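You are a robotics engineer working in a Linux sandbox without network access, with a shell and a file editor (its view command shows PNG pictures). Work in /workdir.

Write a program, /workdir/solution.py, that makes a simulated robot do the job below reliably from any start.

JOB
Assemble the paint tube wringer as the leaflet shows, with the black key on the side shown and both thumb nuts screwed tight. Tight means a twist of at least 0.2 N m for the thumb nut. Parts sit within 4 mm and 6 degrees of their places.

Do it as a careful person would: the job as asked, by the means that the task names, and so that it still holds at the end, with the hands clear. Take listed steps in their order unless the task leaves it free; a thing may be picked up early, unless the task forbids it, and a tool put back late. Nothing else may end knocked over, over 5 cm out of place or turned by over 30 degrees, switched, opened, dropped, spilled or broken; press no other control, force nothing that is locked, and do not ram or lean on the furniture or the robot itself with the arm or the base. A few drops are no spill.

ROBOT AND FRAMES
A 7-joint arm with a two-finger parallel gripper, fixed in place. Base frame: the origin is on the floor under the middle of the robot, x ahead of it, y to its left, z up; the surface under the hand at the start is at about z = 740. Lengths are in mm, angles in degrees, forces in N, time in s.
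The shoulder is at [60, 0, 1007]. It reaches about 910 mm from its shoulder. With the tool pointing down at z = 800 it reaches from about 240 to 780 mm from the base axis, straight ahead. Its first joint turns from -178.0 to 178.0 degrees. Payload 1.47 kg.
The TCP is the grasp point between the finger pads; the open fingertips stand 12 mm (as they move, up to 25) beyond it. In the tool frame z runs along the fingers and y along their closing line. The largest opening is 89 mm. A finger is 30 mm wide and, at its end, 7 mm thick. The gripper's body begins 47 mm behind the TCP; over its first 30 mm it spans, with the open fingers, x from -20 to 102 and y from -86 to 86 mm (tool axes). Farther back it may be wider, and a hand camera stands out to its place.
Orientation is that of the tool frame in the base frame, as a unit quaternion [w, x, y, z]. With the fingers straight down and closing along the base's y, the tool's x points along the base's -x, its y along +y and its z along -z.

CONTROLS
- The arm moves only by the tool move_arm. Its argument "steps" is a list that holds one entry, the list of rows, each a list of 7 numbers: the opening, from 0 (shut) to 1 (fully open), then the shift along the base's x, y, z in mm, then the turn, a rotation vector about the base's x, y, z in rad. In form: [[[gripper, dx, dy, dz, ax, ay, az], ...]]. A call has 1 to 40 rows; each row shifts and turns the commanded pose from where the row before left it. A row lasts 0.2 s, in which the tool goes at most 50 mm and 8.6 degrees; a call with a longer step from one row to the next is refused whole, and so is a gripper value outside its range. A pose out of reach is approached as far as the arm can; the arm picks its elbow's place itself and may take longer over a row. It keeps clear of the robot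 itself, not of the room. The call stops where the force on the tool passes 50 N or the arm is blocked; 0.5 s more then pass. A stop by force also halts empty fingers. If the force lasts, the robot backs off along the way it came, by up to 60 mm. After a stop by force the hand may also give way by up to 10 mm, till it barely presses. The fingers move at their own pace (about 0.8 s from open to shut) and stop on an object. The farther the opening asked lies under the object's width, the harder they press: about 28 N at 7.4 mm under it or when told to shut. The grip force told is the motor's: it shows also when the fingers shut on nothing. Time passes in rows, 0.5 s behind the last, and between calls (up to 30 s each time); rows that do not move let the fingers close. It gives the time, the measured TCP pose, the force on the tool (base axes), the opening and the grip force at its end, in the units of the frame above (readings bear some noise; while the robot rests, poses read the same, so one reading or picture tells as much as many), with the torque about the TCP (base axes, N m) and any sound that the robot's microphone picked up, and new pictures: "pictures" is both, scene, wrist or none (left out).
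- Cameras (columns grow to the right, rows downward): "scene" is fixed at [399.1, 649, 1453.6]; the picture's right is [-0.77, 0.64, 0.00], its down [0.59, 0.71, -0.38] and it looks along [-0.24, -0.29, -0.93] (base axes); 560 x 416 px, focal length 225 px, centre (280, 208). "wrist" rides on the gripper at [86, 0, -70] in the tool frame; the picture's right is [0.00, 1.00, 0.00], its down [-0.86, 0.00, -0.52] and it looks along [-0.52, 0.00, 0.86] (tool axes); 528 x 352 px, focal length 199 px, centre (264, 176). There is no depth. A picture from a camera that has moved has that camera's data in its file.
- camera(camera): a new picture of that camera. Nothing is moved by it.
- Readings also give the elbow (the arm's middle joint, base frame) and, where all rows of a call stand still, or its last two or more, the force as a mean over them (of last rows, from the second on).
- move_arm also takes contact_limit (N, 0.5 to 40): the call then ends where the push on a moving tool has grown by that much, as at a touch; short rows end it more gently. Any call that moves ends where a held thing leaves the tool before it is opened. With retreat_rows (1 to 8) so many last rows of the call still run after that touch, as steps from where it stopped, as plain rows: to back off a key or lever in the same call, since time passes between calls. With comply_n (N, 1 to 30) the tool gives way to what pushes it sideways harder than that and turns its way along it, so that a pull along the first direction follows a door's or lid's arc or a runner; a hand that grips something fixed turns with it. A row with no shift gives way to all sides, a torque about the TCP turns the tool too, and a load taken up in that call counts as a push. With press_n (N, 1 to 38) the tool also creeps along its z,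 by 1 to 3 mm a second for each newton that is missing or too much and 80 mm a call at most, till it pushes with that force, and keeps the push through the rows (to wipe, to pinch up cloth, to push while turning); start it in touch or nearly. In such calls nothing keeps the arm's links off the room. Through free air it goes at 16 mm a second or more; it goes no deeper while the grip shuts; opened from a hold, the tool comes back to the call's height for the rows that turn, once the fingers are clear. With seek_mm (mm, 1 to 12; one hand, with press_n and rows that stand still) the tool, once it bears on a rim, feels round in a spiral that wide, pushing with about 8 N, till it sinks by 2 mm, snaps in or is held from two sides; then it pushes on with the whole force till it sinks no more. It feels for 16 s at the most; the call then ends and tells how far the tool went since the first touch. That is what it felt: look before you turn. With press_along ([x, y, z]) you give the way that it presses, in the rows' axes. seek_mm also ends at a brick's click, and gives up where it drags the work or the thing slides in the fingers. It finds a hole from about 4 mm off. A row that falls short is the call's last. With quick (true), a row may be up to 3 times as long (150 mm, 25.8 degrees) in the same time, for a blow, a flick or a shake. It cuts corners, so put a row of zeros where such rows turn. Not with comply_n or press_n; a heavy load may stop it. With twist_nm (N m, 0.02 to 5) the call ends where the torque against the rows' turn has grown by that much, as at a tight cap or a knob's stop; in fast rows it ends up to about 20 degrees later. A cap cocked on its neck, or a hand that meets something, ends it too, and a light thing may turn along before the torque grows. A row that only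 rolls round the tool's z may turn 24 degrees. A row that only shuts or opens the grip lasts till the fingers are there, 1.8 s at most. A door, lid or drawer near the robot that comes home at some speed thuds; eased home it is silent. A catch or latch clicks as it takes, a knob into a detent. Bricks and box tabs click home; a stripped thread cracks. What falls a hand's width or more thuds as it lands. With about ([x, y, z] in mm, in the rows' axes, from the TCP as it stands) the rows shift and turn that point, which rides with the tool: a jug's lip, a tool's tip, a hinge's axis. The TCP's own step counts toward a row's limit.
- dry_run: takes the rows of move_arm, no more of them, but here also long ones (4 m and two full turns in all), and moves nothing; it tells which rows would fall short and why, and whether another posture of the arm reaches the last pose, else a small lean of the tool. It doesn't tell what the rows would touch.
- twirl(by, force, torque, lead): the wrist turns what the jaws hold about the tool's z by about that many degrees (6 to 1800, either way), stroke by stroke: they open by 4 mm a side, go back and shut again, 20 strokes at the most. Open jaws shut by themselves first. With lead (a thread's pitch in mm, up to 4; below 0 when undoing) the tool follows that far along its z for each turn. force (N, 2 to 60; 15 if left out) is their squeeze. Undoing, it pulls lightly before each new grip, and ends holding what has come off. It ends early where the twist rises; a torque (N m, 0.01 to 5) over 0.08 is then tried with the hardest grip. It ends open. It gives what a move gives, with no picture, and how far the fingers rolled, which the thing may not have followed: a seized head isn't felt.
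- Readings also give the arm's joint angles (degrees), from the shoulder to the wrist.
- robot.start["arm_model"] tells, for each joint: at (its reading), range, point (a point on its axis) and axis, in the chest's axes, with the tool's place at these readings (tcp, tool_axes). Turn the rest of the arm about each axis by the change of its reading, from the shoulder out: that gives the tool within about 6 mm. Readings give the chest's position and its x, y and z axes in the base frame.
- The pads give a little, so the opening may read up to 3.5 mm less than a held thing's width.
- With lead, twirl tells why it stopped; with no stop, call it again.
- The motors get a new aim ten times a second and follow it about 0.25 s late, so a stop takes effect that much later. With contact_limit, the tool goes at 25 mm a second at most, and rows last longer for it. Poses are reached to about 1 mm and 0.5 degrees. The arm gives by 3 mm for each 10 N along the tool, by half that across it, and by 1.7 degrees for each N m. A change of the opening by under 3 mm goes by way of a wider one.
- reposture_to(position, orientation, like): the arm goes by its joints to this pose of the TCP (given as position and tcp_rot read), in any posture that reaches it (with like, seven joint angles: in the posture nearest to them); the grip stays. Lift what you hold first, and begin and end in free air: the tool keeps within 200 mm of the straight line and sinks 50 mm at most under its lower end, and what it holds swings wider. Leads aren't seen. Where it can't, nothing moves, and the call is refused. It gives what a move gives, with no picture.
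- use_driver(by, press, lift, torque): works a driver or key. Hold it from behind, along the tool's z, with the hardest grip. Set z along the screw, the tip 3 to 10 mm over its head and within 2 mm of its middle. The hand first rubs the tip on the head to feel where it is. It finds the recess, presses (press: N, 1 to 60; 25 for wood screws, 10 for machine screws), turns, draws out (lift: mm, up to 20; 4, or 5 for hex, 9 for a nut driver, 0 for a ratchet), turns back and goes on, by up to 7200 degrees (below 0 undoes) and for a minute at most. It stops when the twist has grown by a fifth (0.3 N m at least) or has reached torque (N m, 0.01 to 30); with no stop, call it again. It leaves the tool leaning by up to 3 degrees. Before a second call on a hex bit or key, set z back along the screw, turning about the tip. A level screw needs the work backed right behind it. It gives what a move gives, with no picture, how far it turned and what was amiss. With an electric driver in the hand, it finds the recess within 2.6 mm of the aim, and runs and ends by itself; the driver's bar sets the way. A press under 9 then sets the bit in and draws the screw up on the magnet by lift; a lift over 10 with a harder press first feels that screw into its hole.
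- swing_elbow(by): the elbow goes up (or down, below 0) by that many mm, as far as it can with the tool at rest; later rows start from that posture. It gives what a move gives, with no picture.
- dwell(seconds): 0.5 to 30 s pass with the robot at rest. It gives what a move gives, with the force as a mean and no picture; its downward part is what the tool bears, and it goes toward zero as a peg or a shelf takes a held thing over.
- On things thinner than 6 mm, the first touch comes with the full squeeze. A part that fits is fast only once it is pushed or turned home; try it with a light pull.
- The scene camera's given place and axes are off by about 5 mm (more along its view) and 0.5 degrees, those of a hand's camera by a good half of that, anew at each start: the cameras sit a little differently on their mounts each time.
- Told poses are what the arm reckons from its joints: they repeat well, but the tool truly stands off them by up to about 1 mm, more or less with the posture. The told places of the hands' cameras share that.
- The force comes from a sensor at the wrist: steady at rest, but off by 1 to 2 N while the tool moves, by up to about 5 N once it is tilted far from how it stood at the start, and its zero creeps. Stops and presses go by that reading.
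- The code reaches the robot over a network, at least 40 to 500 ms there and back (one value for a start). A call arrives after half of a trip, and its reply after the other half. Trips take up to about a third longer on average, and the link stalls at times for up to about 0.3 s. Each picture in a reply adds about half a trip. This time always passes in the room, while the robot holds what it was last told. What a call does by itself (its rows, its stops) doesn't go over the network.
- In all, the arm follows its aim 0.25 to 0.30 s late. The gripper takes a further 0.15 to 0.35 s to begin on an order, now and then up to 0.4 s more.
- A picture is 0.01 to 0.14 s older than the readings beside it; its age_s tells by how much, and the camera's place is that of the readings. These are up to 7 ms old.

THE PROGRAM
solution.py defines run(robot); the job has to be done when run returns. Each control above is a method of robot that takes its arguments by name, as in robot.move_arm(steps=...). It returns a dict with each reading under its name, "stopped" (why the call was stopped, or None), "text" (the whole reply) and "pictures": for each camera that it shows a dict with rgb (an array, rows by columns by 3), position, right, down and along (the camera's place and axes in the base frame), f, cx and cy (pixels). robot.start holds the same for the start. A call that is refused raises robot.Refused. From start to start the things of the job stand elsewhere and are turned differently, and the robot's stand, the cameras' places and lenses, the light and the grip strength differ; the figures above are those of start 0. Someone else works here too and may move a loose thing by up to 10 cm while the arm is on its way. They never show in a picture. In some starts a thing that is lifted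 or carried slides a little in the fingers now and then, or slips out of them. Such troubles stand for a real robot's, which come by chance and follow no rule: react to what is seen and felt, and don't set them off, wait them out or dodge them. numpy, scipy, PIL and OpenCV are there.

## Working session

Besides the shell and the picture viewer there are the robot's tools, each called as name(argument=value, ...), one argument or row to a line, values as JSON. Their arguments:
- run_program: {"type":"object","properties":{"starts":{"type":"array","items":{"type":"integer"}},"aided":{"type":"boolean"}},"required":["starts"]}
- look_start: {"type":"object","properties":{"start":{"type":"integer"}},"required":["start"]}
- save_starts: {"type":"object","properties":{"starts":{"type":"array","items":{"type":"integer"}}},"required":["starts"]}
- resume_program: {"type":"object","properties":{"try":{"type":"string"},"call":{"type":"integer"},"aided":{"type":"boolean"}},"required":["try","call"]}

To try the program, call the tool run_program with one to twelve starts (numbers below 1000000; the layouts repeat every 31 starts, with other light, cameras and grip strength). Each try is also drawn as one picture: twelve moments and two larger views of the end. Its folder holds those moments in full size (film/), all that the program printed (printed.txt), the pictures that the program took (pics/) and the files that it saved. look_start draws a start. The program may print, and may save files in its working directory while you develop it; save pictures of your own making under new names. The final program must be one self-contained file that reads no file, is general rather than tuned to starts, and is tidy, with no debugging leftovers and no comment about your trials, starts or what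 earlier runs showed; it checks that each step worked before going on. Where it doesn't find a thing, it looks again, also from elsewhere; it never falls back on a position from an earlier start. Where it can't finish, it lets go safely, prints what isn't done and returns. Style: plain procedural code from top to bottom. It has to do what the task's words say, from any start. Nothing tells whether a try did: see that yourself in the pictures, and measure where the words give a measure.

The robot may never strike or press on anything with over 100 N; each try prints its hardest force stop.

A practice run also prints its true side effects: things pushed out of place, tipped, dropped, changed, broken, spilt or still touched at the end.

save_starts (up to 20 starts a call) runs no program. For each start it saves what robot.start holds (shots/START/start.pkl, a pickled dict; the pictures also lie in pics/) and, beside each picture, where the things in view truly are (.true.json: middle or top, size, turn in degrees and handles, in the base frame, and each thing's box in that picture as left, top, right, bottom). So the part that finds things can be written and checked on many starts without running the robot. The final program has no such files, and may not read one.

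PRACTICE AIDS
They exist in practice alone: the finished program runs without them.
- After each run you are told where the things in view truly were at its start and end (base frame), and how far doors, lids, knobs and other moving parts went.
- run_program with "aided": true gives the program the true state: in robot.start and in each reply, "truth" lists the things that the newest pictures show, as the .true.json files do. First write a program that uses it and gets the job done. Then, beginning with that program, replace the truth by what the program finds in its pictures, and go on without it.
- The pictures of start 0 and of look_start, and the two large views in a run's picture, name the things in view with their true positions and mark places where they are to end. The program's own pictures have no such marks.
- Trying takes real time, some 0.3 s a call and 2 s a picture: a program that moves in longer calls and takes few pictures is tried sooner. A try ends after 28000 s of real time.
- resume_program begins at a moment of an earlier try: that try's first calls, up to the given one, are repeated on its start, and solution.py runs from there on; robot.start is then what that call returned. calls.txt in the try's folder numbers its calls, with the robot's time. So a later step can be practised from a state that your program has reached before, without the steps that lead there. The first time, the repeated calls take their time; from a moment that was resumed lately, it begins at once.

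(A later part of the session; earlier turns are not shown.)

```bash
cd /workdir && cat src/a_head.py src/b_move.py
```

```text
"""Assemble the paint tube wringer: two rollers, two bearing blocks, the bridge plate, two thumb nuts.

Everything is found with the wrist camera by fitting simple solid models to its pictures.
Lengths are in mm and angles in degrees; a pose is a 4 x 4 matrix.
"""
from contextlib import suppress
from functools import lru_cache
from itertools import combinations
from types import SimpleNamespace

import cv2
import numpy as np
from scipy.spatial.transform import Rotation

TABLE = 740.0
SHOULDER = np.array([60.0, 0.0, 1007.0])
FULL_OPENING = 89.0
TRAVEL_Z = TABLE + 180
UP, LEVEL = np.array([0.0, 0.0, 1.0]), np.array([1.0, 1.0, 0.0])
UPPER_ARM, FOREARM, FOREARM_KINK, WRIST_OFFSET, FLANGE = 297.7, 351.2, np.radians(12.75), 76.0, 246.5
MOST_STRETCH = 645.0


def first(entry):
    return entry[0]


# ---------------------------------------------------------------- poses

def pose(place=(0, 0, 0), turn=(0, 0, 0)):
    """A pose from a place and a rotation vector."""
    T = np.eye(4)
    T[:3, :3] = cv2.Rodrigues(np.radians(np.asarray(turn, float)))[0]
    T[:3, 3] = place
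    return T


def apply(T, points):
    return np.asarray(points, float) @ T[:3, :3].T + T[:3, 3]


def inverse(T):
    return np.linalg.inv(T)


def shifted(T, by):
    return pose(by) @ T


def at_height(T, z):
    return shifted(T, UP * (z - T[2, 3]))


def backed(T, by):
    return T @ pose((0, 0, -by))


def apart(A, B):
    return np.linalg.norm(A[:3, 3] - B[:3, 3])


def level_distance(a, b):
    return np.linalg.norm(a[:2] - b[:2])


def turn_between(A, B):
    """The rotation vector, in base axes, that takes pose A's axes to pose B's."""
    return Rotation.from_matrix(B[:3, :3] @ A[:3, :3].T).as_rotvec(degrees=True)


def yaw_of(T):
    return np.degrees(np.arctan2(T[1, 0], T[0, 0]))


def direction(angle):
    return np.array([np.cos(np.radians(angle)), np.sin(np.radians(angle)), 0.0])


def polar(place):
    """Level distance and bearing of a place from the shoulder."""
    x, y = place[0] - SHOULDER[0], place[1] - SHOULDER[1]
    return np.hypot(x, y), np.degrees(np.arctan2(y, x))


def from_polar(radius, bearing, z):
    return SHOULDER * LEVEL + radius * direction(bearing) + z * UP


def tool_pose(place, heading, lean=(0, 0, 0)):
    """Fingers down with the camera facing along heading, then leant by a level rotation vector."""
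    return pose(place, lean) @ pose(turn=UP * heading) @ pose(turn=(0, 180, 0))


def heading_and_lean(T):
    axis = np.cross(-UP, T[:3, 2])
    size = np.linalg.norm(axis)
    lean = axis / max(size, 1e-9) * np.degrees(np.arctan2(size, -T[2, 2]))
    return yaw_of(pose(turn=-lean) @ T @ pose(turn=(0, 180, 0))), lean


def lean_of(T):
    return np.degrees(np.arccos(np.clip(-T[..., 2, 2], -1, 1)))


def dot(a, b):
    return np.sum(a * b, axis=-1, keepdims=True)


def unit(vectors):
    return vectors / np.maximum(np.sqrt(dot(vectors, vectors)), 1e-9)


def wrist_spin(T):
    """What the last joint would read with the tool at T, if it did not lean. Takes arrays of poses too."""
    x, _, z, place = np.moveaxis(T[..., :3, :], -1, 0)
    back, out = x + x[..., 2:] / (1.000001 - z[..., 2:]) * (z - UP), (place - SHOULDER) * LEVEL
    return np.degrees(np.arctan2(np.cross(back, out)[..., 2], dot(back, out)[..., 0]))


def posture(T):
    """With the tool at T and the elbow up: the way from shoulder to wrist, and the last three joints' angles."""
    x, y, z, place = np.moveaxis(T[..., :3, :], -1, 0)
    flange = place - FLANGE * z - SHOULDER
    forearm = unit(flange * LEVEL)
    for _ in range(5):
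        offset = unit(forearm - dot(forearm, z) * z)
        wrist = flange - WRIST_OFFSET * offset
        stretch, out = np.sqrt(dot(wrist, wrist)), unit(wrist * LEVEL)
        corner = np.arccos(np.clip((FOREARM ** 2 + stretch ** 2 - UPPER_ARM ** 2) / (2 * FOREARM * stretch), -1, 1))
        slope = np.arcsin(wrist[..., 2:] / stretch) - corner - FOREARM_KINK
        forearm = np.cos(slope) * out + np.sin(slope) * UP
    twist = np.degrees(np.arccos(np.clip(dot(unit(np.cross(forearm, z)), np.cross(UP, out)), -1, 1)))[..., 0]
    bend = np.degrees(np.arccos(np.clip(dot(forearm, z), -1, 1)))[..., 0]
    spin = wrist_spin(T)
    last = spin + (np.degrees(np.arctan2(-dot(offset, y), dot(offset, x)))[..., 0] - spin + 180) % 360 - 180
    return stretch[..., 0], twist, bend, last


def in_reach(T):
    """Whether the arm gets to T without being stretched, folded up or near a stop of its wrist."""
    stretch, twist, bend, last = posture(T)
    return (200 < stretch) & (stretch < MOST_STRETCH) & (twist < 100) & (bend > 8) & (np.abs([last, wrist_spin(T)]).max(axis=0) < 160)


def drawn_in(T):
    """T, brought as much nearer to the shoulder as the arm needs."""
    while posture(T)[0] > MOST_STRETCH:
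        T = shifted(T, -4 * direction(polar(T[:3, 3])[1]))
    return T


# ---------------------------------------------------------------- moving the arm

FELL_SHORT = "the arm fell short"


def told_pose(reply):
    w, x, y, z = reply["tcp_rot"]
    return pose(reply["position"], Rotation.from_quat([x, y, z, w]).as_rotvec(degrees=True))


def take_reply(job, reply, aim=None):
    """Keep track of the commanded pose: near the aim after a whole move, else where the tool stands."""
    job.reply = reply
    job.tool = told_pose(reply) @ job.bias
    if aim is None or reply["stopped"] or np.linalg.norm(job.tool[:3, 3] - aim[:3, 3]) > 3:
        job.aim = job.tool.copy()
    else:
        job.aim = pose(turn=0.25 * turn_between(aim, job.tool)) @ aim
        job.aim[:3, 3] = 0.75 * aim[:3, 3] + 0.25 * job.tool[:3, 3]


def follow(job, poses, **options):
    """Go through the poses, a row for each. Returns why the arm stopped, or None."""
    for start in range(0, len(poses), 40):
        rows, last = [], job.aim
        for T in poses[start:start + 40]:
            turn = np.radians(turn_between(last, T))
            rows.append([job.grip, *(T[:3, 3] - last[:3, 3]).tolist(), *turn.tolist()])
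            last = T
        take_reply(job, job.robot.move_arm(steps=[rows], **options), last)
        if job.reply["stopped"]:
            return job.reply["stopped"]
        if apart(job.tool, last) > 8:
            dbg("SHORT", delta(last, job.tool), job.reply["joint angles"], job.reply["text"][:300])  # DEV
            return FELL_SHORT
    return None


def line(A, B, step):
    """Poses along the straight way from A to B, at most step mm apart."""
    shift, turn = B[:3, 3] - A[:3, 3], turn_between(A, B)
    count = int(max(np.linalg.norm(shift) / step, np.linalg.norm(turn) / 6)) + 1
    poses = []
    for part in np.arange(1, count + 1) / count:
        T = pose(turn=part * turn) @ A
        T[:3, 3] = A[:3, 3] + part * shift
        poses.append(T)
    return poses


def arc(A, B, spin, step):
    """Poses from A to B round the shoulder, turning the way that keeps the last joint off its stops."""
    ends = []
    for T in (A, B):
        ends.append(np.r_[polar(T[:3, 3]), T[2, 3], wrist_spin(T), heading_and_lean(T)[1]])
    ends[0][3] += 360 * np.round((spin - ends[0][3]) / 360)
    change = ends[1] - ends[0]
    length = np.linalg.norm([change[0], np.radians(change[1]) * max(ends[0][0], ends[1][0]), change[2]])
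    turn = abs(change[1] - change[3]) + np.linalg.norm(change[4:])
    count = int(max(length / step, turn / 7.5)) + 1
    poses = []
    for part in np.arange(1, count + 1) / count:
        radius, bearing, z, spin, *lean = ends[0] + part * change
        poses.append(tool_pose(from_polar(radius, bearing, z), bearing - spin - 180, lean))
    return poses


def move(job, T, step=20, **options):
    return follow(job, line(job.aim, T, step), **options)


def rise(job):
    return move(job, drawn_in(at_height(job.aim, TRAVEL_Z))) if job.aim[2, 3] < TRAVEL_Z - 1 else None


def unwind(job):
    """Go high up, ease the first joint, and bring the arm by its joints back to its plain posture."""
    bearing = float(polar(job.tool[:3, 3])[1] - 15 * np.sign(job.reply["joint angles"][0]))
    T = tool_pose(from_polar(470, bearing, TABLE + 330), bearing + 180)
    x, y, z, w = Rotation.from_matrix(T[:3, :3]).as_quat().tolist()
    dbg("UNWIND", job.reply["joint angles"])  # DEV
    rise(job)
    move(job, T, 30)
    with suppress(job.robot.Refused):
        take_reply(job, job.robot.reposture_to(position=T[:3, 3].tolist(), orientation=[w, x, y, z],
                                               like=[bearing, 0, 0, 100, 0, 80, 0]))


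def travel(job, T):
    """Go up, over everything on the table, and down to T. Returns why the arm stopped, or None."""
    over = T if T[2, 3] > TRAVEL_Z - 1 else drawn_in(at_height(T, TRAVEL_Z))
    sideways = direction(polar(job.tool[:3, 3] - FLANGE * job.tool[:3, 2])[1] + 90)
    stop = None
    for _ in range(2):
        if stop or abs((job.reply["elbow"] - SHOULDER) @ sideways) > 170:
            unwind(job)
        start = job.aim if job.aim[2, 3] > TRAVEL_Z - 1 else drawn_in(at_height(job.aim, TRAVEL_Z))
        stop = follow(job, line(job.aim, start, 25) + arc(start, over, job.reply["joint angles"][6], 40) + line(over, T, 20))
        if stop != FELL_SHORT:
            break
    return stop


def settle(job, T):
    """Go to T and take out what the arm stays short of it."""
    stop = move(job, T, 8)
    for _ in range(3):
        miss = T[:3, 3] - job.tool[:3, 3]
        if stop or np.hypot(*miss[:2]) < 0.25:
            break
        stop = follow(job, [shifted(job.aim, miss)])
    return stop


def roll(job, by, **options):
    """Set the fingers, then turn the tool about its own axis; above 0 is clockwise, seen from behind."""
    count = int(abs(by) / 23) + 1
    turn = np.radians(job.aim[:3, 2] * by / count).tolist()
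    rows = [[job.grip, 0, 0, 0, 0, 0, 0]] + [[job.grip, 0, 0, 0, *turn]] * count
    take_reply(job, job.robot.move_arm(steps=[rows], **options), job.aim @ pose(turn=UP * by))
    return job.reply["stopped"]


def set_opening(job, width):
    job.grip = float(np.clip(width / FULL_OPENING, 0, 1))
    follow(job, [job.aim])
```

```bash
cd /workdir && cat src/f_plan.py
```

```text
# ---------------------------------------------------------------- choosing grasps

STAND_OFF = 55


@lru_cache
def hand_points(opening):
    """Points all over the hand, in the tool's axes; its bulky parts are taken a little larger."""
    shape = hand_shape(opening)
    return np.vstack([skin(shape[:4], 3.5), skin(shape[4:], 8, 3)])


def room(T, opening, things):
    """How far the hand at T stays from the things and the table, up to 4 mm."""
    points = apply(T, hand_points(opening))
    near = [thing for thing in things if apart(thing.pose, T) < 260 + thing.kind.size]
    return min(gap(points[points[:, 2] < TABLE + 270], near, 4.0), points[:, 2].min() - TABLE)


def all_but(job, thing):
    return fixed_things(job) + [other for other in job.loose if other is not thing]


def grasps_of(thing):
    """The grasps that the arm can reach, each as the tool's pose in the thing's axes, the cheapest first."""
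    grasps = []
    for pinch, width in thing.kind.pinches:
        for pitch in np.arange(0, 360, 7.5):
            axes = pinch @ pose(turn=(0, pitch, 0))
            lean, slant = lean_of(thing.pose @ axes), abs((pitch + 90) % 180 - 90)
            if lean < 62 and (thing.kind.size < 50 or slant <= 30):
                grasps += [SimpleNamespace(pose=axes @ pose((aside, 0, depth - tip_reach(width))), width=width,
                                           cost=lean / 10 + slant / 10 + rank)
                           for rank, (depth, shift) in enumerate(thing.kind.bites) for aside in {-shift, shift}]
    tools = thing.pose @ np.reshape([grasp.pose for grasp in grasps], (-1, 4, 4))
    reached = in_reach(tools) & in_reach(backed(tools, STAND_OFF))
    return sorted((grasp for grasp, good in zip(grasps, reached) if good), key=lambda grasp: grasp.cost)


def room_to_take(thing, grasp, others):
    """The room to spare on the way to a grasp, and the opening to come with."""
    T, wide, narrow = thing.pose @ grasp.pose, grasp.width + 14, grasp.width + 7
    if room(T, grasp.width, []) < 0.8 or room(T, wide, [thing]) < 1.2:
        return 0.0, wide
    way = [T, backed(T, 20), backed(T, STAND_OFF), shifted(backed(T, STAND_OFF), UP * 40)]
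    spare = min(room(P, wide, others) for P in way)
    return (spare, wide) if spare >= 2.5 else max((spare, wide), (min(room(P, narrow, others) for P in way) - 1, narrow))


def height_to_let_go(T, opening, others, most):
    """The least height above T, up to most, at which there is room to open the fingers; or None."""
    height = 0.0
    while height <= most:
        lack = 1.5 - room(shifted(T, UP * height), opening, others)
        if lack <= 0:
            return height
        height += np.ceil(lack)
    return None


def choose_grasp(job, thing, goals, drop=0, most_lean=45):
    """The best way to take a thing and set it down at one of the goals, letting go at most drop above it.

    Returns the grasp with its goal, the height of letting go and the openings; None if there is no way.
    """
    others, best = all_but(job, thing), SimpleNamespace(cost=np.inf)
    goals = np.array([goal @ turn for goal in goals for turn in thing.kind.alike])
    for grasp in grasps_of(thing):
        if grasp.cost >= best.cost:
            break
        tools = goals @ grasp.pose
        leans, spins = lean_of(tools), wrist_spin(tools)
        costs = grasp.cost + leans / 10 + np.abs(spins - wrist_spin(thing.pose @ grasp.pose)) / 360 + (np.abs(spins) > 150)
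        good = (leans <= most_lean) & (costs < best.cost) & in_reach(tools) & in_reach(shifted(tools, UP * 60))
        spare, opening = room_to_take(thing, grasp, others) if good.any() else (0, 0)
        if spare < 1:
            continue
        costs += max(2.5 - spare, 0) + 3 * (opening < grasp.width + 14)
        for n in [n for n in np.argsort(costs) if good[n]][:12]:
            height = height_to_let_go(tools[n], grasp.width + 7, others, min(drop, 6 * (best.cost - costs[n])))
            if height is not None:
                best = SimpleNamespace(pose=grasp.pose, width=grasp.width, opening=opening,
                                       goal=goals[n], drop=height, cost=costs[n] + height / 6)
    return best if best.cost < np.inf else None


def free_spots(job, thing):
    """A few places on the table near the frame with room for the hand, the roomiest first."""
    others = all_but(job, thing)
    spots = [apply(job.frame.pose, (x, y, 0)) for x in range(-200, 221, 20) for y in range(-160, 121, 20)]
    spots = [spot for spot in spots if 380 < polar(spot)[0] < 660]
    spots.sort(key=lambda spot: 0.05 * np.linalg.norm(spot - thing.pose[:3, 3]) - gap(np.array([spot + UP * 15]), others, 110))
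    chosen = []
    for spot in spots:
        if len(chosen) < 3 and all(np.linalg.norm(spot - other) > 80 for other in chosen):
            chosen.append(spot)
    return chosen


def choose_regrasp(job, thing):
    """A way to lay a thing on a free spot: upright, or else so that the next grasp can set it upright; or None."""
    def ways(spot, rest, symmetry):
        return [pose(spot, UP * yaw) @ rest for yaw in range(0, symmetry, 30)]

    kind = thing.kind
    spots = [spot for spot in free_spots(job, thing) if level_distance(spot, thing.pose[:3, 3]) > 30]
    cleared = SimpleNamespace(**{**vars(job), "loose": [other for other in job.loose if other is not thing]})
    for number, rest in enumerate(kind.rests):
        for spot in spots:
            goals, upright = ways(spot, *rest), ways(spot, *kind.rests[0])
            if number > 0:
                goals = [goal for goal in goals if choose_grasp(cleared, thing_at(kind, goal), upright, 7, 62)] or goals
            grasp = choose_grasp(job, thing, goals, 7, 62)
            if grasp is not None:
                return grasp
    return None
```

```bash
cd /workdir && cat src/g_work.py
```

```text
# ---------------------------------------------------------------- picking and placing

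def let_go(job, opening):
    set_opening(job, opening)
    job.held = None
    move(job, drawn_in(backed(job.aim, 45)), 15)


def holding(job):
    """Whether the fingers still hold their thing. If not, it will be looked for under them."""
    if job.held is not None and not -5 < job.reply["opening"] - job.held.width < 3:
        dbg("LOST", job.reply["opening"], job.reply["stopped"], in_frame(job, job.tool), job.reply["time_s"])  # DEV
        job.left_at = at_height(job.tool @ job.held.pose, TABLE + 15)[:3, 3]
        let_go(job, job.held.width + 7)
    return job.held is not None


def fit_in_hand(job, view, seen):
    """The pose, in the tool's axes, in which the view shows the held thing."""
    T, _ = fit([view], job.held.shape, job.tool @ seen, (4, 0.5, 4, 0.5, 6, 0.5), (6, 4, 3, 2, 1.5, 1.5), axes=job.tool)
    return inverse(job.tool) @ T


def check_hold(job, view):
    """Follow up a slide of the held thing in the fingers.

    One picture tells little about distance, so a shift across the line of sight is taken as a slide up or down.
    """
    held = job.held
    seen = fit_in_hand(job, view, held.seen)
    across = np.cross(seen[:3, 3] - (inverse(job.tool) @ view.camera)[:3, 3], (0, 1, 0))
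    across, down = across / np.linalg.norm(across), -job.tool[2, :3] * [1, 0, 1]
    slide = (seen - held.seen)[:3, 3] @ across * (down @ across) / ((down @ across) ** 2 + 0.02)
    dbg("in hand", job.reply["opening"], slide, delta(held.seen, seen), true_hold(job))  # DEV
    if np.linalg.norm(turn_between(held.seen, seen)) > 5:
        held.pose, held.seen = seen @ inverse(held.seen) @ held.pose, seen
        dbg("TURNED", true_hold(job))  # DEV
    elif not -3 < slide < 1.5:
        held.pose, held.seen = shifted(held.pose, slide * down), shifted(held.seen, slide * down)
        dbg("SLID", true_hold(job))  # DEV


def pick(job, thing, views, grasp):
    """Take a thing after a last look at it. Returns whether it is in the fingers and lifted."""
    kind, job.left_at = thing.kind, thing.pose[:3, 3]
    screens = [other for other in all_but(job, thing) if other.kind is not CRADLE_KIND]
    job.grip = grasp.opening / FULL_OPENING
    stop = travel(job, backed(thing.pose @ grasp.pose, STAND_OFF))
    view = look(job)
    screen_off(view, screens)
    seen = examine([view], kind, thing.pose, screens)
    dbg("pre", stop, seen.score, delta(thing.pose, seen.pose))  # DEV
    if stop or seen.score < 0.8 * kind.sure or apart(seen.pose, thing.pose) > 5:
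        return False
    play = (3, 3, 3, 3, 3, 3) if thing.askew else (3, 3, 1, 0.3, 0.3, 3)
    thing.pose, _ = fit(views + [view] * 2, kind.shape, seen.pose, play, (2, 1.5, 1.5), screens)
    dbg("multi", _, delta(seen.pose, thing.pose), true_near(job, kind, thing.pose))  # DEV
    T = thing.pose @ grasp.pose
    stop = settle(job, backed(T, 45)) or move(job, T, 5, contact_limit=4)
    if stop and apart(job.tool, T) > 2.5:
        dbg("BLOCKED", stop, delta(T, job.tool), job.reply["ft_force"])  # DEV
        move(job, backed(job.aim, 40))
        return False
    set_opening(job, 0)
    view = look(job)
    placed, _ = fit([view], kind.shape, thing.pose, (2, 2, 0.1, 0.3, 0.3, 3), (4, 3, 2, 1.5, 1.5), screens)
    job.held = SimpleNamespace(kind=kind, shape=kind.shape, width=grasp.width, pose=inverse(job.tool) @ placed, home=thing.pose)
    job.loose = [other for other in job.loose if other is not thing]
    dbg("shut", job.reply["opening"], _, delta(inverse(grasp.pose), job.held.pose), true_hold(job))  # DEV
    if not holding(job):
        return False
    job.held.seen = fit_in_hand(job, view, job.held.pose)
    lifted = shifted(job.aim, UP * 12)
    follow(job, line(job.aim, lifted, 6) + line(lifted, backed(lifted, 35), 15))
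    if holding(job):
        check_hold(job, look(job))
    return holding(job)


def frame_seen(job, view, screens):
    """The frame's pose as this view has it, which takes out the arm's error in this posture."""
    T, share = fit([view], FRAME, job.frame.pose, (1.5, 1.5, 1, 0.1, 0.1, 0.3), (3, 2, 1.5, 1.5), job.fitted + screens)
    dbg("frame", share, delta(job.frame.pose, T))  # DEV
    return T if share > 0.5 else job.frame.pose


def insert(job, grasp, step):
    """Lower the held thing into its seat, trying a little aside where it catches. Returns whether it went in."""
    held, seat = job.held, inverse(job.frame.pose) @ grasp.goal
    if travel(job, shifted(grasp.goal @ inverse(held.pose), UP * step.clear)):
        return False
    for off in [(0, 0, 0)] + [reach * direction(angle) for reach in (1.2, 2.4) for angle in range(0, 360, 60)]:
        if not holding(job):
            return False
        view = look(job)
        check_hold(job, view)
        T = frame_seen(job, view, [thing_at(held.kind, job.tool @ held.pose)]) @ seat @ inverse(held.pose)
        settle(job, shifted(T, off + UP * (step.entry + 3)))
        stop = move(job, at_height(job.aim, T[2, 3] + (grasp.drop or -2)), 5, contact_limit=10)
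        dbg("lowered", np.array(off)[:2], stop, (job.tool[:3, 3] - T[:3, 3]) @ job.frame.pose[:3, :3], job.reply["ft_force"])  # DEV
        if holding(job) and job.tool[2, 3] - T[2, 3] < grasp.drop + 3.5:
            job.left_at = grasp.goal[:3, 3]
            let_go(job, grasp.width + 7)
            return True
        move(job, at_height(job.aim, max(T[2, 3] + step.entry + 5, job.aim[2, 3])))
    return False


def set_down(job, goal):
    """Put the held thing down on the table at goal. Returns whether it got there in the fingers."""
    held = job.held
    travel(job, shifted(goal @ inverse(held.pose), UP * 15))
    if not holding(job):
        return False
    check_hold(job, look(job))
    move(job, shifted(goal @ inverse(held.pose), -UP * 4), 4, contact_limit=3)
    dbg("set down", job.reply["stopped"], delta(goal, job.tool @ held.pose))  # DEV
    job.loose.append(thing_at(held.kind, goal))
    job.left_at = goal[:3, 3]
    let_go(job, held.width + 10)
    return True


def put_back(job):
    """Put whatever is held back where it was taken."""
    if holding(job):
        set_down(job, job.held.home)


def sits(job, kind, seat, within=3.0):
    """Whether two views show a part in its seat."""
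    place = seat[:3, 3]
    poses = [survey_pose(place, polar(place)[1] + aside, TRAVEL_Z) for aside in (-130, 130)]
    poses.sort(key=lambda T: abs(wrist_spin(T) - job.reply["joint angles"][6]))
    views = [view_from(job, T) for T in poses]
    T, share = fit(views, kind.shape, seat, (3, 3, 3, 1, 3, 3), screens=[job.frame] + job.fitted)
    dbg("sits", share, delta(seat, T), true_near(job, kind, seat))  # DEV
    return share > 0.45 and apart(T, seat) < within and np.linalg.norm(turn_between(seat, T)) < 5


def set_aside(job, thing, views):
    """Lay a thing on a free spot, to be taken from there in a better way. Returns whether that worked."""
    grasp = choose_regrasp(job, thing)
    dbg("ASIDE", *(() if grasp is None else (grasp.cost, lean_of(thing.pose @ grasp.pose), lean_of(grasp.goal @ grasp.pose), grasp.drop, in_frame(job, grasp.goal))))  # DEV
    return grasp is not None and pick(job, thing, views, grasp) and set_down(job, grasp.goal)


def assemble(job, step):
    """Fetch a step's part and put it into its seat."""
    seat, job.left_at = job.frame.pose @ step.seat, None
    for _ in range(10):
        dbg("==", step.kind.name, job.reply["time_s"])  # DEV
        thing, views = locate(job, step.kind)
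        grasp = None if thing.askew else choose_grasp(job, thing, [seat], step.drop)
        if grasp is None:
            set_aside(job, thing, views)
            continue
        dbg("grasp", grasp.cost, lean_of(thing.pose @ grasp.pose), lean_of(grasp.goal @ grasp.pose), grasp.drop)  # DEV
        if pick(job, thing, views, grasp) and insert(job, grasp, step) and sits(job, step.kind, seat):
            return
        put_back(job)
    raise RuntimeError(f"the {step.kind.name} could not be put in")


def bring_forward(job, steps):
    """Set aside, while the frame is empty, the parts that the hand could not get at once it fills up."""
    for number, step in enumerate(steps):
        fitted = [thing_at(earlier.kind, job.frame.pose @ earlier.seat) for earlier in steps[:number]]
        for thing in [thing for thing in job.loose if thing.kind is step.kind and thing.score > step.kind.sure]:
            others = [job.frame, job.leaflet] + fitted
            if not any(room_to_take(thing, grasp, others)[0] > 2.5 for grasp in grasps_of(thing)):
                dbg("FORWARD", thing.kind.name, in_frame(job, thing.pose))  # DEV
                job.left_at = thing.pose[:3, 3]
                for _ in range(3):
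                    if set_aside(job, *locate(job, step.kind)):
                        break


# ---------------------------------------------------------------- the nuts

NUT_SET_ON, NUT_SEATED = 119.5, 113.0
NUT_CLEAR, NUT_SQUEEZE = 31.5, 17.0


def run_down(job):
    """Spin the nut between the fingers down its stud, stroke by stroke. Returns whether it came to bear."""
    for _ in range(12):
        job.grip = NUT_CLEAR / FULL_OPENING
        roll(job, -150 - job.reply["joint angles"][6])
        job.grip = NUT_SQUEEZE / FULL_OPENING
        stop = roll(job, 300, twist_nm=0.08)
        dbg("stroke", stop, job.reply["joint angles"][6], job.reply["opening"], job.reply["ft_force"], in_frame(job, job.tool))  # DEV
        if stop or job.reply["opening"] < 22:
            break
    set_opening(job, NUT_CLEAR)
    return bool(stop)


def tighten(job, T):
    """Twist the nut from the pose T. Returns whether it stood up to more than the twist asked for.

    The pads slip at little more than that, so after a slip a lower twist is tried as the proof.
    """
    for torque in (0.3, 0.26, 0.23, 0.23):
        roll(job, wrist_spin(T) - wrist_spin(job.aim))
        settle(job, T)
        take_reply(job, job.robot.twirl(by=50, torque=torque))
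        job.grip = job.reply["opening"] / FULL_OPENING
        dbg("twirl", torque, job.reply["stopped"], job.reply["fingers rolled"], job.reply["joint angles"][6])  # DEV
        if "twist" in (job.reply["stopped"] or ""):
            return True
    return False


def screw_tight(job, stud):
    """Screw down the nut that sits on a stud. The fingers work across the plate, clear of its rib."""
    seat = job.frame.pose @ pose((*stud, NUT_SEATED))
    grips = [tool_pose((*stud, NUT_SEATED + 2 + tip_reach(26)), heading) for heading in (10, 190)]
    grip = min(grips, key=lambda G: abs(wrist_spin(job.frame.pose @ G) + 60))
    for _ in range(3):
        job.grip = (NUT_CLEAR + 3) / FULL_OPENING
        travel(job, backed(job.frame.pose @ grip, 25))
        T = frame_seen(job, look(job), []) @ grip
        stop = settle(job, backed(T, 16)) or move(job, T, 4, contact_limit=4)
        tight = not stop and run_down(job) and tighten(job, T)
        let_go(job, NUT_CLEAR + 3)
        if tight and sits(job, NUT_KIND, seat, 2.0):
            return seat
    raise RuntimeError("a thumb nut could not be screwed tight")


# ---------------------------------------------------------------- the job

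def steps_of_leaflet(key_side):
    """Each part with its seat in the frame, and three heights above that seat: the one to come in at,
    the one at which it begins to enter, and the most from which it may be let go."""
    rows = [(RIMMED_KIND, pose(UP * 34), 105, 82, 22), (KEY_KIND, pose(UP * 60, UP * (90 - 90 * key_side)), 79, 54, 10)]
    rows += [(BLOCK_KIND, pose((x, 0, 81.5)), 45, 35, 6) for x in (50, -50)]
    rows += [(PLATE_KIND, pose(UP * POST_TOP), 33, 21, 0)]
    rows += [(NUT_KIND, pose((*stud, NUT_SET_ON)), 18, 9, 0) for stud in STUDS]
    return [SimpleNamespace(kind=kind, seat=seat, clear=clear, entry=entry, drop=drop)
            for kind, seat, clear, entry, drop in rows]


def run(robot):
    job = SimpleNamespace(robot=robot, grip=1.0, mount=np.eye(4), bias=np.eye(4), tool_from_camera=None,
                          loose=[], fitted=[], held=None, left_at=None)
    take_reply(job, robot.start)
    try:
        views = find_frame(job)
        views += calibrate(job, views)
        job.leaflet = find_leaflet(job, views)
        take_stock(job, views, job.frame.pose[:3, 3], 420)
        steps = steps_of_leaflet(read_key_side(job))
        bring_forward(job, steps)
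        for step in steps:
            save(job, "s%d" % len(job.fitted))  # DEV
            assemble(job, step)
            seat = screw_tight(job, step.seat[:2, 3]) if step.kind is NUT_KIND else job.frame.pose @ step.seat
            job.fitted.append(thing_at(step.kind, seat))
        print("The wringer is assembled and both thumb nuts are tight.")
    except (RuntimeError, robot.Refused) as trouble:
        left = [step.kind.name for step in steps_of_leaflet(1)[len(job.fitted):]]
        print(f"Stopped: {trouble}. Not fitted: {', '.join(left)}.")
        put_back(job)
    rise(job)
    finish(job)  # DEV
```

```bash
cd /workdir && cat src/c_shapes.py src/d_see.py
```

```text
# ---------------------------------------------------------------- shapes
# A shape is a list of solids. A solid fills the box from lo to hi, or is the cylinder along one
# axis inside that box. A hole is only a rim to be seen. Plain solids lack the thing's colour;
# vague ones only take up room and have no edges to be matched.

def box(xs, ys, zs, plain=False, vague=False):
    lo, hi = np.sort(np.array([xs, ys, zs], float), axis=1).T
    return SimpleNamespace(lo=lo, hi=hi, axis=None, hole=False, plain=plain, vague=vague)


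def upright(x, y, radius, zs, plain=False, hole=False):
    solid = box((x - radius, x + radius), (y - radius, y + radius), zs, plain)
    solid.axis, solid.hole = 2, hole
    return solid


def shaft(xs, radius):
    solid = box(xs, (-radius, radius), (-radius, radius))
    solid.axis = 0
    return solid


def both(size):
    return -size, size


# The frame's x runs along the rollers toward the key's side; its white table lies toward -y.
POST_TOP, STUD_TOP = 100.0, 120.7
STUDS = [(50.0, -17.0), (-50.0, 17.0)]
FRAME = [box(both(80), (-74.7, 40.2), (0, 5.8)), box(both(39.7), (-69.6, -20.2), (5.8, 40), plain=True)]
for side in (1, -1):
    FRAME += [box((side * 44.6, side * 55.5), ys, (5.8, top))
              for ys, top in (((-27.4, -6.2), POST_TOP), ((-6.2, 6.2), 28.8), ((6.2, 27.4), POST_TOP))]
FRAME += [upright(x, y, 2.4, (POST_TOP, STUD_TOP), plain=True) for x, y in STUDS]

CRADLE = [box(both(64), both(65), (0, 4))] + [box((s * 45, s * 55), both(65), (4, 22)) for s in (1, -1)]
RIMMED_ROLLER = [shaft(both(62), 4.8), shaft(both(40.4), 12.8), shaft((40.4, 43), 15.3), shaft((-43, -40.4), 15.3)]
KEY = box((71, 88), both(22), both(2.2), plain=True)
KEY_ROLLER = [shaft((-62, 61), 4.8), shaft(both(38), 12.8), KEY, box((61, 73), both(22.5), both(2.7), True, True)]
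BLOCK = [box(both(7.25), both(4.8), both(16.5))] + [box((s * 7.25, s * 10.25), both(10.8), both(16.5)) for s in (1, -1)]
PLATE = [box(both(62), both(28), (0, 5.8)), box(both(21.5), both(5.7), (5.8, 24))]
PLATE += [upright(x, y, 3.8, (0, 5.8), hole=True) for x, y in STUDS]
NUT = [upright(0, 0, 12.4, (-2.9, 7)), upright(0, 0, 7.8, (-7, -2.9)), upright(0, 0, 3.15, both(7), hole=True)]
LEAFLET, LEAFLET_REST = [box(both(210), (0, 300), (-4, 0))], pose(UP * 5, (60, 0, 0))


def tip_reach(opening):
    """How far the fingertips stand beyond the TCP."""
    return np.interp(opening, [0, 12, 27, 40, 62, 89], [24.3, 25.1, 25.1, 24.1, 20.8, 12.3])


def hand_shape(opening):
    """The fingers (first four solids), their links, the gripper's body and its camera."""
    tip, half = tip_reach(opening), opening / 2
    shape = []
    for thick, wide, zs in ((7, 15, (tip - 10, tip)), (12.5, 15, (tip - 41, tip - 10)),
                            (24, 14, (tip - 55, tip - 41)), (min(50, 86 - half), 12, (-85, tip - 55))):
        shape += [box(both(wide), (s * half, s * (half + thick)), zs) for s in (1, -1)]
    return shape + [box(both(23), both(52), (-80, -47)), box(both(37), both(52), (-250, -80)),
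                    box((-56, -37), both(20), (-124, -83)), box((70, 105), both(16), (-100, -64)),
                    box((37, 80), both(6), (-125, -90))]


def corners(solid):
    """Points whose hull is the solid."""
    if solid.axis is None:
        unit = np.array(list(np.ndindex(2, 2, 2)), float)
    else:
        angle = np.tile(np.linspace(0, 2 * np.pi, 16, endpoint=False), 2)
        unit = np.c_[np.repeat([0, 1], 16), 0.5 + 0.5 * np.cos(angle), 0.5 + 0.5 * np.sin(angle)]
        unit = np.roll(unit, solid.axis, axis=1)
    return solid.lo + unit * (solid.hi - solid.lo)


def outline(shape, eye, step):
    """Points on a shape's edges and contours as seen from eye, with the edges' directions."""
    points, tangents = [], []
    for solid in (solid for solid in shape if not solid.vague):
        size, middle = solid.hi - solid.lo, (solid.hi + solid.lo) / 2
        for a in range(3) if solid.axis is None else [solid.axis]:
            e0, e1, e2 = np.roll(np.eye(3), -a, axis=0)
            if solid.axis is None:
                offsets = [(s * e1 + t * e2) * size / 2 for s in (1, -1) for t in (1, -1)]
            else:
                radius, seen = size @ e1 / 2, eye - middle
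                angle = np.linspace(0, 2 * np.pi, max(16, int(8 * radius / step)), endpoint=False)[:, None]
                for end in [np.sign(seen[a])] if solid.hole else [1, -1]:
                    points.append(middle + end * e0 * size / 2 + radius * (np.cos(angle) * e1 + np.sin(angle) * e2))
                    tangents.append(np.cos(angle) * e2 - np.sin(angle) * e1)
                distance, offsets = np.hypot(seen @ e1, seen @ e2), []
                if not solid.hole and distance > radius:
                    angles = np.arctan2(seen @ e2, seen @ e1) + np.arccos(radius / distance) * np.array([1, -1])
                    offsets = [radius * (np.cos(t) * e1 + np.sin(t) * e2) for t in angles]
            count = int(max(size[a] - 2, 0) / step) + 1
            along = ((np.arange(count) + 0.5) / count - 0.5)[:, None] * max(size[a] - 2, 0) * e0
            for offset in offsets:
                points.append(middle + offset + along)
                tangents.append(np.tile(e0, (count, 1)))
    return np.vstack(points), np.vstack(tangents)


def screened(shape, eye, points, grow):
    """Which points the shape, grown by so much all round, hides from eye (all in the shape's axes)."""
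    rays = points - eye
    rays[np.abs(rays) < 1e-9] = 1e-9
    hidden = np.zeros(len(points), bool)
    for solid in shape:
        if solid.hole:
            continue
        near, far = np.sort([(solid.lo - grow - eye) / rays, (solid.hi + grow - eye) / rays], axis=0)
        enter, leave = near.max(axis=1), far.min(axis=1)
        if solid.axis is not None:
            across = [a for a in range(3) if a != solid.axis]
            start, way = (eye - (solid.lo + solid.hi) / 2)[across], rays[:, across]
            radius = (solid.hi - solid.lo)[across[0]] / 2 + grow
            a, b = (way ** 2).sum(axis=1), way @ start
            root = np.sqrt(np.maximum(b * b - a * (start @ start - radius ** 2), 0))
            enter, leave = np.maximum(enter, (-b - root) / a), np.minimum(leave, (root - b) / a)
        hidden |= (enter < leave) & (enter < 1) & (enter > 0)
    return hidden


def skin(shape, step, grow=0):
    """Points all over a shape's solids, each grown by so much all round."""
    points = []
    for solid in (solid for solid in shape if not solid.hole):
        half = np.maximum((solid.hi - solid.lo) / 2 + grow, 0.1)
        unit = np.stack(np.meshgrid(*[np.linspace(-1, 1, int(2 * size / step) + 2) for size in half]), -1).reshape(-1, 3)
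        unit = unit[(np.abs(unit) == 1).any(axis=1)]
        if solid.axis is not None:
            across = np.arange(3) != solid.axis
            unit[:, across] /= np.maximum(np.linalg.norm(unit[:, across], axis=1, keepdims=True), 1)
        points.append((solid.lo + solid.hi) / 2 + unit * half)
    return np.vstack(points)


def gap(points, things, enough=10.0):
    """The least distance from the points to the things, but no more than enough."""
    least = enough
    for thing in things:
        solids = [solid for solid in thing.shape if not solid.hole]
        lo, hi = np.min([solid.lo for solid in solids], axis=0), np.max([solid.hi for solid in solids], axis=0)
        top = apply(thing.pose, (lo + hi) / 2)[2] + np.abs(thing.pose[2, :3]) @ (hi - lo) / 2
        local = apply(inverse(thing.pose), points[points[:, 2] < top + enough])
        local = local[((local > lo - enough) & (local < hi + enough)).all(axis=1)]
        for solid in solids if len(local) else []:
            off, half = np.abs(local - (solid.lo + solid.hi) / 2), (solid.hi - solid.lo) / 2
            out = off - half
            if solid.axis is not None:
                a, b = (solid.axis + 1) % 3, (solid.axis + 2) % 3
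                out[:, a], out[:, b] = np.hypot(off[:, a], off[:, b]) - half[a], 0
            least = min(least, np.linalg.norm(np.maximum(out, 0), axis=1).min())
    return least


# ---------------------------------------------------------------- pictures

NEAREST = 20.0


def colour_maps(rgb):
    """Where the picture is red paint, brass, wood, fluted metal or black, judged against its greys."""
    soft = cv2.GaussianBlur(rgb, (0, 0), 0.7)
    top = soft.max(axis=2)
    greys = soft[(soft.min(axis=2) > 0.72 * top) & (top > 50) & (top < 250)]
    grey = np.median(greys, axis=0) if len(greys) > 500 else np.full(3, 128.0)
    balanced = (soft * grey.mean() / grey).astype(np.float32)
    hue, _, value = cv2.split(cv2.cvtColor(balanced, cv2.COLOR_RGB2HSV))
    hue = (hue + 180) % 360 - 180
    tint = (value - balanced.min(axis=2)) / (value + 15)
    light = rgb.mean(axis=2)
    ripple = np.abs(light - cv2.GaussianBlur(light, (0, 0), 1.5)) * (cv2.dilate(tint, np.ones((3, 3))) < 0.25)
    return {"red": (np.abs(hue) < 17) & (tint > 0.17),
            "brass": (hue > 34) & (hue < 66) & (tint > 0.2),
            "wood": (hue > 15) & (hue < 40) & (tint > 0.25),
            "metal": (cv2.GaussianBlur(ripple, (0, 0), 2) > 0.03 * grey.mean()) & (tint < 0.25),
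            "black": (value < 0.7 * grey.mean()) & (tint < 0.25)}


def make_view(picture, tool, opening):
    told = pose(picture["position"])
    told[:3, :3] = Rotation.from_matrix(np.c_[picture["right"], picture["down"], picture["along"]]).as_matrix()
    rgb = picture["rgb"].astype(np.float32)
    return SimpleNamespace(rgb=rgb, maps=colour_maps(rgb), told=told, camera=told, f=picture["f"],
                           centre=np.array([picture["cx"], picture["cy"]]) - 0.5,
                           tool=tool, hand=hand_shape(opening)[:9])


def look(job):
    """A fresh picture from the wrist camera at rest. The tool's pose is then reckoned from the camera's."""
    follow(job, [job.aim], pictures="wrist")
    view = make_view(job.reply["pictures"]["wrist"], job.tool, job.reply["opening"])
    view.camera = view.told @ job.mount
    if job.tool_from_camera is not None:
        view.tool = view.told @ job.tool_from_camera
        change = inverse(job.tool) @ view.tool
        job.bias, job.aim, job.tool = job.bias @ change, job.aim @ change, view.tool
    job.view = view
    note(job)  # DEV
    return view


def project(view, points):
    local = apply(inverse(view.camera), points)
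    return view.centre + view.f * local[..., :2] / np.maximum(local[..., 2:], 1.0)


def on_level(view, pixel, z):
    """The point at height z that shows at this pixel."""
    ray = view.camera[:3, :3] @ np.r_[(np.asarray(pixel) - view.centre) / view.f, 1]
    return view.camera[:3, 3] + ray * (z - view.camera[2, 3]) / min(ray[2], -0.05)


def paint(view, shape, T, plain=1):
    """The shape's silhouette: 1 for its coloured solids, plain for the others."""
    mask = np.zeros(view.rgb.shape[:2], np.uint8)
    solids = [(apply(T, corners(solid)), solid.plain) for solid in shape if not solid.hole]
    for points, is_plain in sorted(solids, key=lambda solid: solid[0][:, 2].max()):
        depth = apply(inverse(view.camera), points)[:, 2:] - NEAREST
        ahead = depth[:, 0] > 0
        if ahead.any():
            part = depth[ahead] / (depth[ahead] - depth[~ahead, None])
            cut = points[ahead] + part * (points[~ahead, None] - points[ahead])
            pixels = project(view, np.vstack([points[ahead], cut.reshape(-1, 3)]))
            cv2.fillConvexPoly(mask, cv2.convexHull((16 * pixels).astype(np.int32)), plain if is_plain else 1, shift=4)
    return mask


def in_sight(view, points, screens):
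    """Which points are inside the picture and behind neither the hand nor one of the screens."""
    pixels = project(view, points)
    seen = ((pixels > 4) & (pixels < np.array(view.rgb.shape[1::-1]) - 5)).all(axis=1)
    for shape, T, grow in [(view.hand, view.tool, 1.5)] + [(thing.shape, thing.pose, 0.5) for thing in screens]:
        back = inverse(T)
        seen &= ~screened(shape, apply(back, view.camera[:3, 3]), apply(back, points), grow)
    return seen


def match_edges(view, shape, T, span, screens):
    """Look across each visible model edge, up to span pixels, for an edge in the picture."""
    eye = apply(inverse(T), view.camera[:3, 3])
    local, tangents = outline(shape, eye, 2.5 * np.linalg.norm(eye) / view.f)
    points = apply(T, local)
    pixels = project(view, points)
    along = project(view, apply(T, local + 0.1 * tangents)) - pixels
    length = np.linalg.norm(along, axis=1)
    keep = ~screened(shape, eye, local, -0.15) & in_sight(view, points, screens)
    keep &= length > 0.025 * view.f / np.linalg.norm(eye)
    points, pixels, along = points[keep], pixels[keep], along[keep] / length[keep, None]
    normals = along[:, ::-1] * [-1, 1]
    if not keep.any():
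        return points, normals, np.zeros(0), np.zeros(0)
    steps = np.arange(-span - 1, span + 1.01, 0.5)
    profile = 0
    for aside in (-1, 0, 1):
        at = (pixels[:, None] + steps[:, None] * normals[:, None] + aside * along[:, None]).astype(np.float32)
        profile = profile + cv2.remap(view.rgb, at, None, cv2.INTER_CUBIC, borderMode=cv2.BORDER_REPLICATE) / 3
    slope = np.linalg.norm(profile[:, 2:] - profile[:, :-2], axis=2)
    before, here, after, steps = slope[:, :-2], slope[:, 1:-1], slope[:, 2:], steps[2:-2]
    merit = here * (here >= after) * (here > before) * np.exp(-(steps / span) ** 2)
    best = np.arange(len(points)), merit.argmax(axis=1)
    bend = np.minimum(before[best] - 2 * here[best] + after[best], -1e-6)
    offsets = steps[best[1]] + np.clip(0.25 * (before[best] - after[best]) / bend, -0.5, 0.5)
    weights = np.minimum(here[best] / 40, 1) * (here[best] > 8) * (merit[best] > 0)
    return points, normals, offsets, weights


def fit(views, shape, T, play, spans=(4, 3, 2, 1.5, 1.5), screens=(), axes=np.eye(4), mount_play=None):
    """Move a shape till its edges lie on those in the views. Returns its pose and the share of edges that do.

    play gives how far off T may be: three shifts and three turns, along the given axes. With
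    mount_play the camera's place on its mount is adjusted too, in the views themselves.
    """
    spread = np.maximum(np.r_[play, np.zeros(6) if mount_play is None else mount_play], 1e-4)
    total, basis, share = np.zeros(12), axes[:3, :3], 0.0
    for span in spans:
        slopes, offsets, weights = [], [], []
        for view in views:
            points, normals, offset, weight = match_edges(view, shape, T, span, screens)
            local = apply(inverse(view.camera), points)
            pull = np.c_[normals, -(normals * local[:, :2]).sum(axis=1) / local[:, 2]] * view.f / local[:, 2:]
            in_base = pull @ view.camera[:3, :3].T
            slopes.append(np.c_[in_base @ basis, np.radians(np.cross(points - T[:3, 3], in_base) @ basis),
                                -pull, -np.radians(np.cross(local, pull))])
            offsets.append(offset)
            weights.append(weight)
        slopes, offsets, weights = np.vstack(slopes), np.concatenate(offsets), np.concatenate(weights)
        if len(offsets) < 15:
            return T, 0.0
        change = np.zeros(12)
        for _ in range(6):
            trust = weights / (1 + ((offsets - slopes @ change) / max(0.5, span / 4)) ** 2)
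            normal = slopes.T @ (slopes * trust[:, None]) + np.diag(4 / spread ** 2)
            change = np.linalg.solve(normal, slopes.T @ (trust * offsets) - 4 * total / spread ** 2)
        total += change
        share = np.mean((np.abs(offsets - slopes @ change) < 0.8) & (weights > 0))
        place = T[:3, 3] + basis @ change[:3]
        T = pose(turn=basis @ change[3:6]) @ T
        T[:3, 3] = place
        if mount_play is not None:
            for view in views:
                view.camera = view.camera @ pose(change[6:9], change[9:])
    return T, share


def screen_off(view, screens):
    """Note for each colour the pixels that tell nothing about a loose thing of that colour.

    These are the hand's and the screens', but for those that show a colour which their screen lacks.
    """
    def cover(shape, T):
        return cv2.dilate(paint(view, shape, T), np.ones((5, 5))) > 0

    hand = cover(view.hand, view.tool)
    view.blind = {colour: hand.copy() for colour in view.maps}
    for thing in screens:
        covered = cover(thing.shape, thing.pose)
        for colour, blind in view.blind.items():
            blind |= covered if thing.kind.colour in (colour, "all") else covered & ~view.maps[colour]


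def overlap(view, kind, T, slide=0):
    """How well a thing's silhouette covers its colour and nothing else, sliding it by up to so many pixels.

    Returns the best score, 0 to 1, and the place that goes with it.
    """
    mask = paint(view, kind.shape, T, plain=0)
    if cv2.countNonZero(mask) < 40:
        return 0.0, T[:3, 3]
    around = cv2.dilate(mask, np.ones((9, 9)))
    left, top, width, height = cv2.boundingRect(around)
    inside, around = (m[top:top + height, left:left + width].astype(np.float32) for m in (mask, around))
    window = np.s_[top:top + height + 2 * slide, left:left + width + 2 * slide]
    known = np.pad(~view.blind[kind.colour], slide)[window].astype(np.float32)
    coloured = known * np.pad(view.maps[kind.colour], slide)[window]
    hits = cv2.matchTemplate(coloured, inside, cv2.TM_CCORR)
    area = np.maximum(cv2.matchTemplate(known, inside, cv2.TM_CCORR), 0.75 * inside.sum())
    scores = hits / (area + cv2.matchTemplate(coloured, around, cv2.TM_CCORR) - hits)
    _, score, _, where = cv2.minMaxLoc(scores)
    return score, on_level(view, project(view, T[:3, 3]) + where - slide, T[2, 3])


def patches(view, kind):
    """The middles, just above the table, of the patches that have a kind's colour and about its area."""
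    mask = (view.maps[kind.colour] & ~view.blind[kind.colour]).astype(np.uint8)
    mask = cv2.morphologyEx(cv2.morphologyEx(mask, cv2.MORPH_OPEN, np.ones((3, 3))), cv2.MORPH_CLOSE, np.ones((3, 3)))
    _, _, stats, middles = cv2.connectedComponentsWithStats(mask)
    places = []
    for pixels, middle in zip(stats[1:, cv2.CC_STAT_AREA], middles[1:]):
        place = on_level(view, middle, TABLE + 15)
        distance = np.linalg.norm(place - view.camera[:3, 3])
        area = pixels * apply(inverse(view.camera), place)[2] ** 3 / distance / view.f ** 2
        if kind.area[0] < area < kind.area[1] and distance < 2 * (view.camera[2, 3] - TABLE):
            places.append(place)
    return places


def search(view, kind, rest, symmetry, place):
    """The best score and pose of a kind of thing that rests on the table near a place in the given way."""
    def lying(at, yaw):
        return pose((at[0], at[1], TABLE), UP * yaw) @ rest

    slide = int(0.35 * kind.size * view.f / apply(inverse(view.camera), place)[2]) + 3
    score, yaw = 0.0, 0
    for angles in (range(0, symmetry, 12), (0, -4, 4), (0, -2, 2)):
        tries = [(*overlap(view, kind, lying(place, yaw + turn), slide), yaw + turn)
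                 for turn in angles if turn == 0 or symmetry > 1]
        score, place, yaw = max(tries, key=first)
        slide = slide // 2 + 1
    return score, lying(place, yaw)


def meeting_point(views, places):
    """Where the lines of sight from each view to its place come together, and by how much they miss."""
    eyes = [view.camera[:3, 3] for view in views]
    across = [np.eye(3) - np.outer(ray, ray) / (ray @ ray) for ray in np.subtract(places, eyes)]
    point = np.linalg.lstsq(np.vstack(across), np.concatenate([A @ eye for A, eye in zip(across, eyes)]), rcond=None)[0]
    return point, max(np.linalg.norm(A @ (point - eye)) for A, eye in zip(across, eyes))


def search_askew(views, kind, place):
    """The few likeliest poses of a kind of thing that lies near a place in any way at all."""
    def tried(T, slide):
        scores, places = zip(*[overlap(view, kind, T, slide) for view in views])
        point, miss = meeting_point(views, places)
        return np.mean(scores) - miss / 100, pose(point - T[:3, 3]) @ T

    chance = np.random.default_rng(0)
    ways = Rotation.from_quat(chance.normal(size=(300, 4))).as_rotvec(degrees=True)
    best = sorted((tried(pose(place, way), kind.size // 5 + 3) for way in ways), key=first)[-10:]
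    for spread in (12, 8, 5):
        best = [max([entry] + [tried(entry[1] @ pose(turn=turn), 5) for turn in chance.normal(0, spread, (10, 3))], key=first)
                for entry in best]
    return [T for _, T in best]
```

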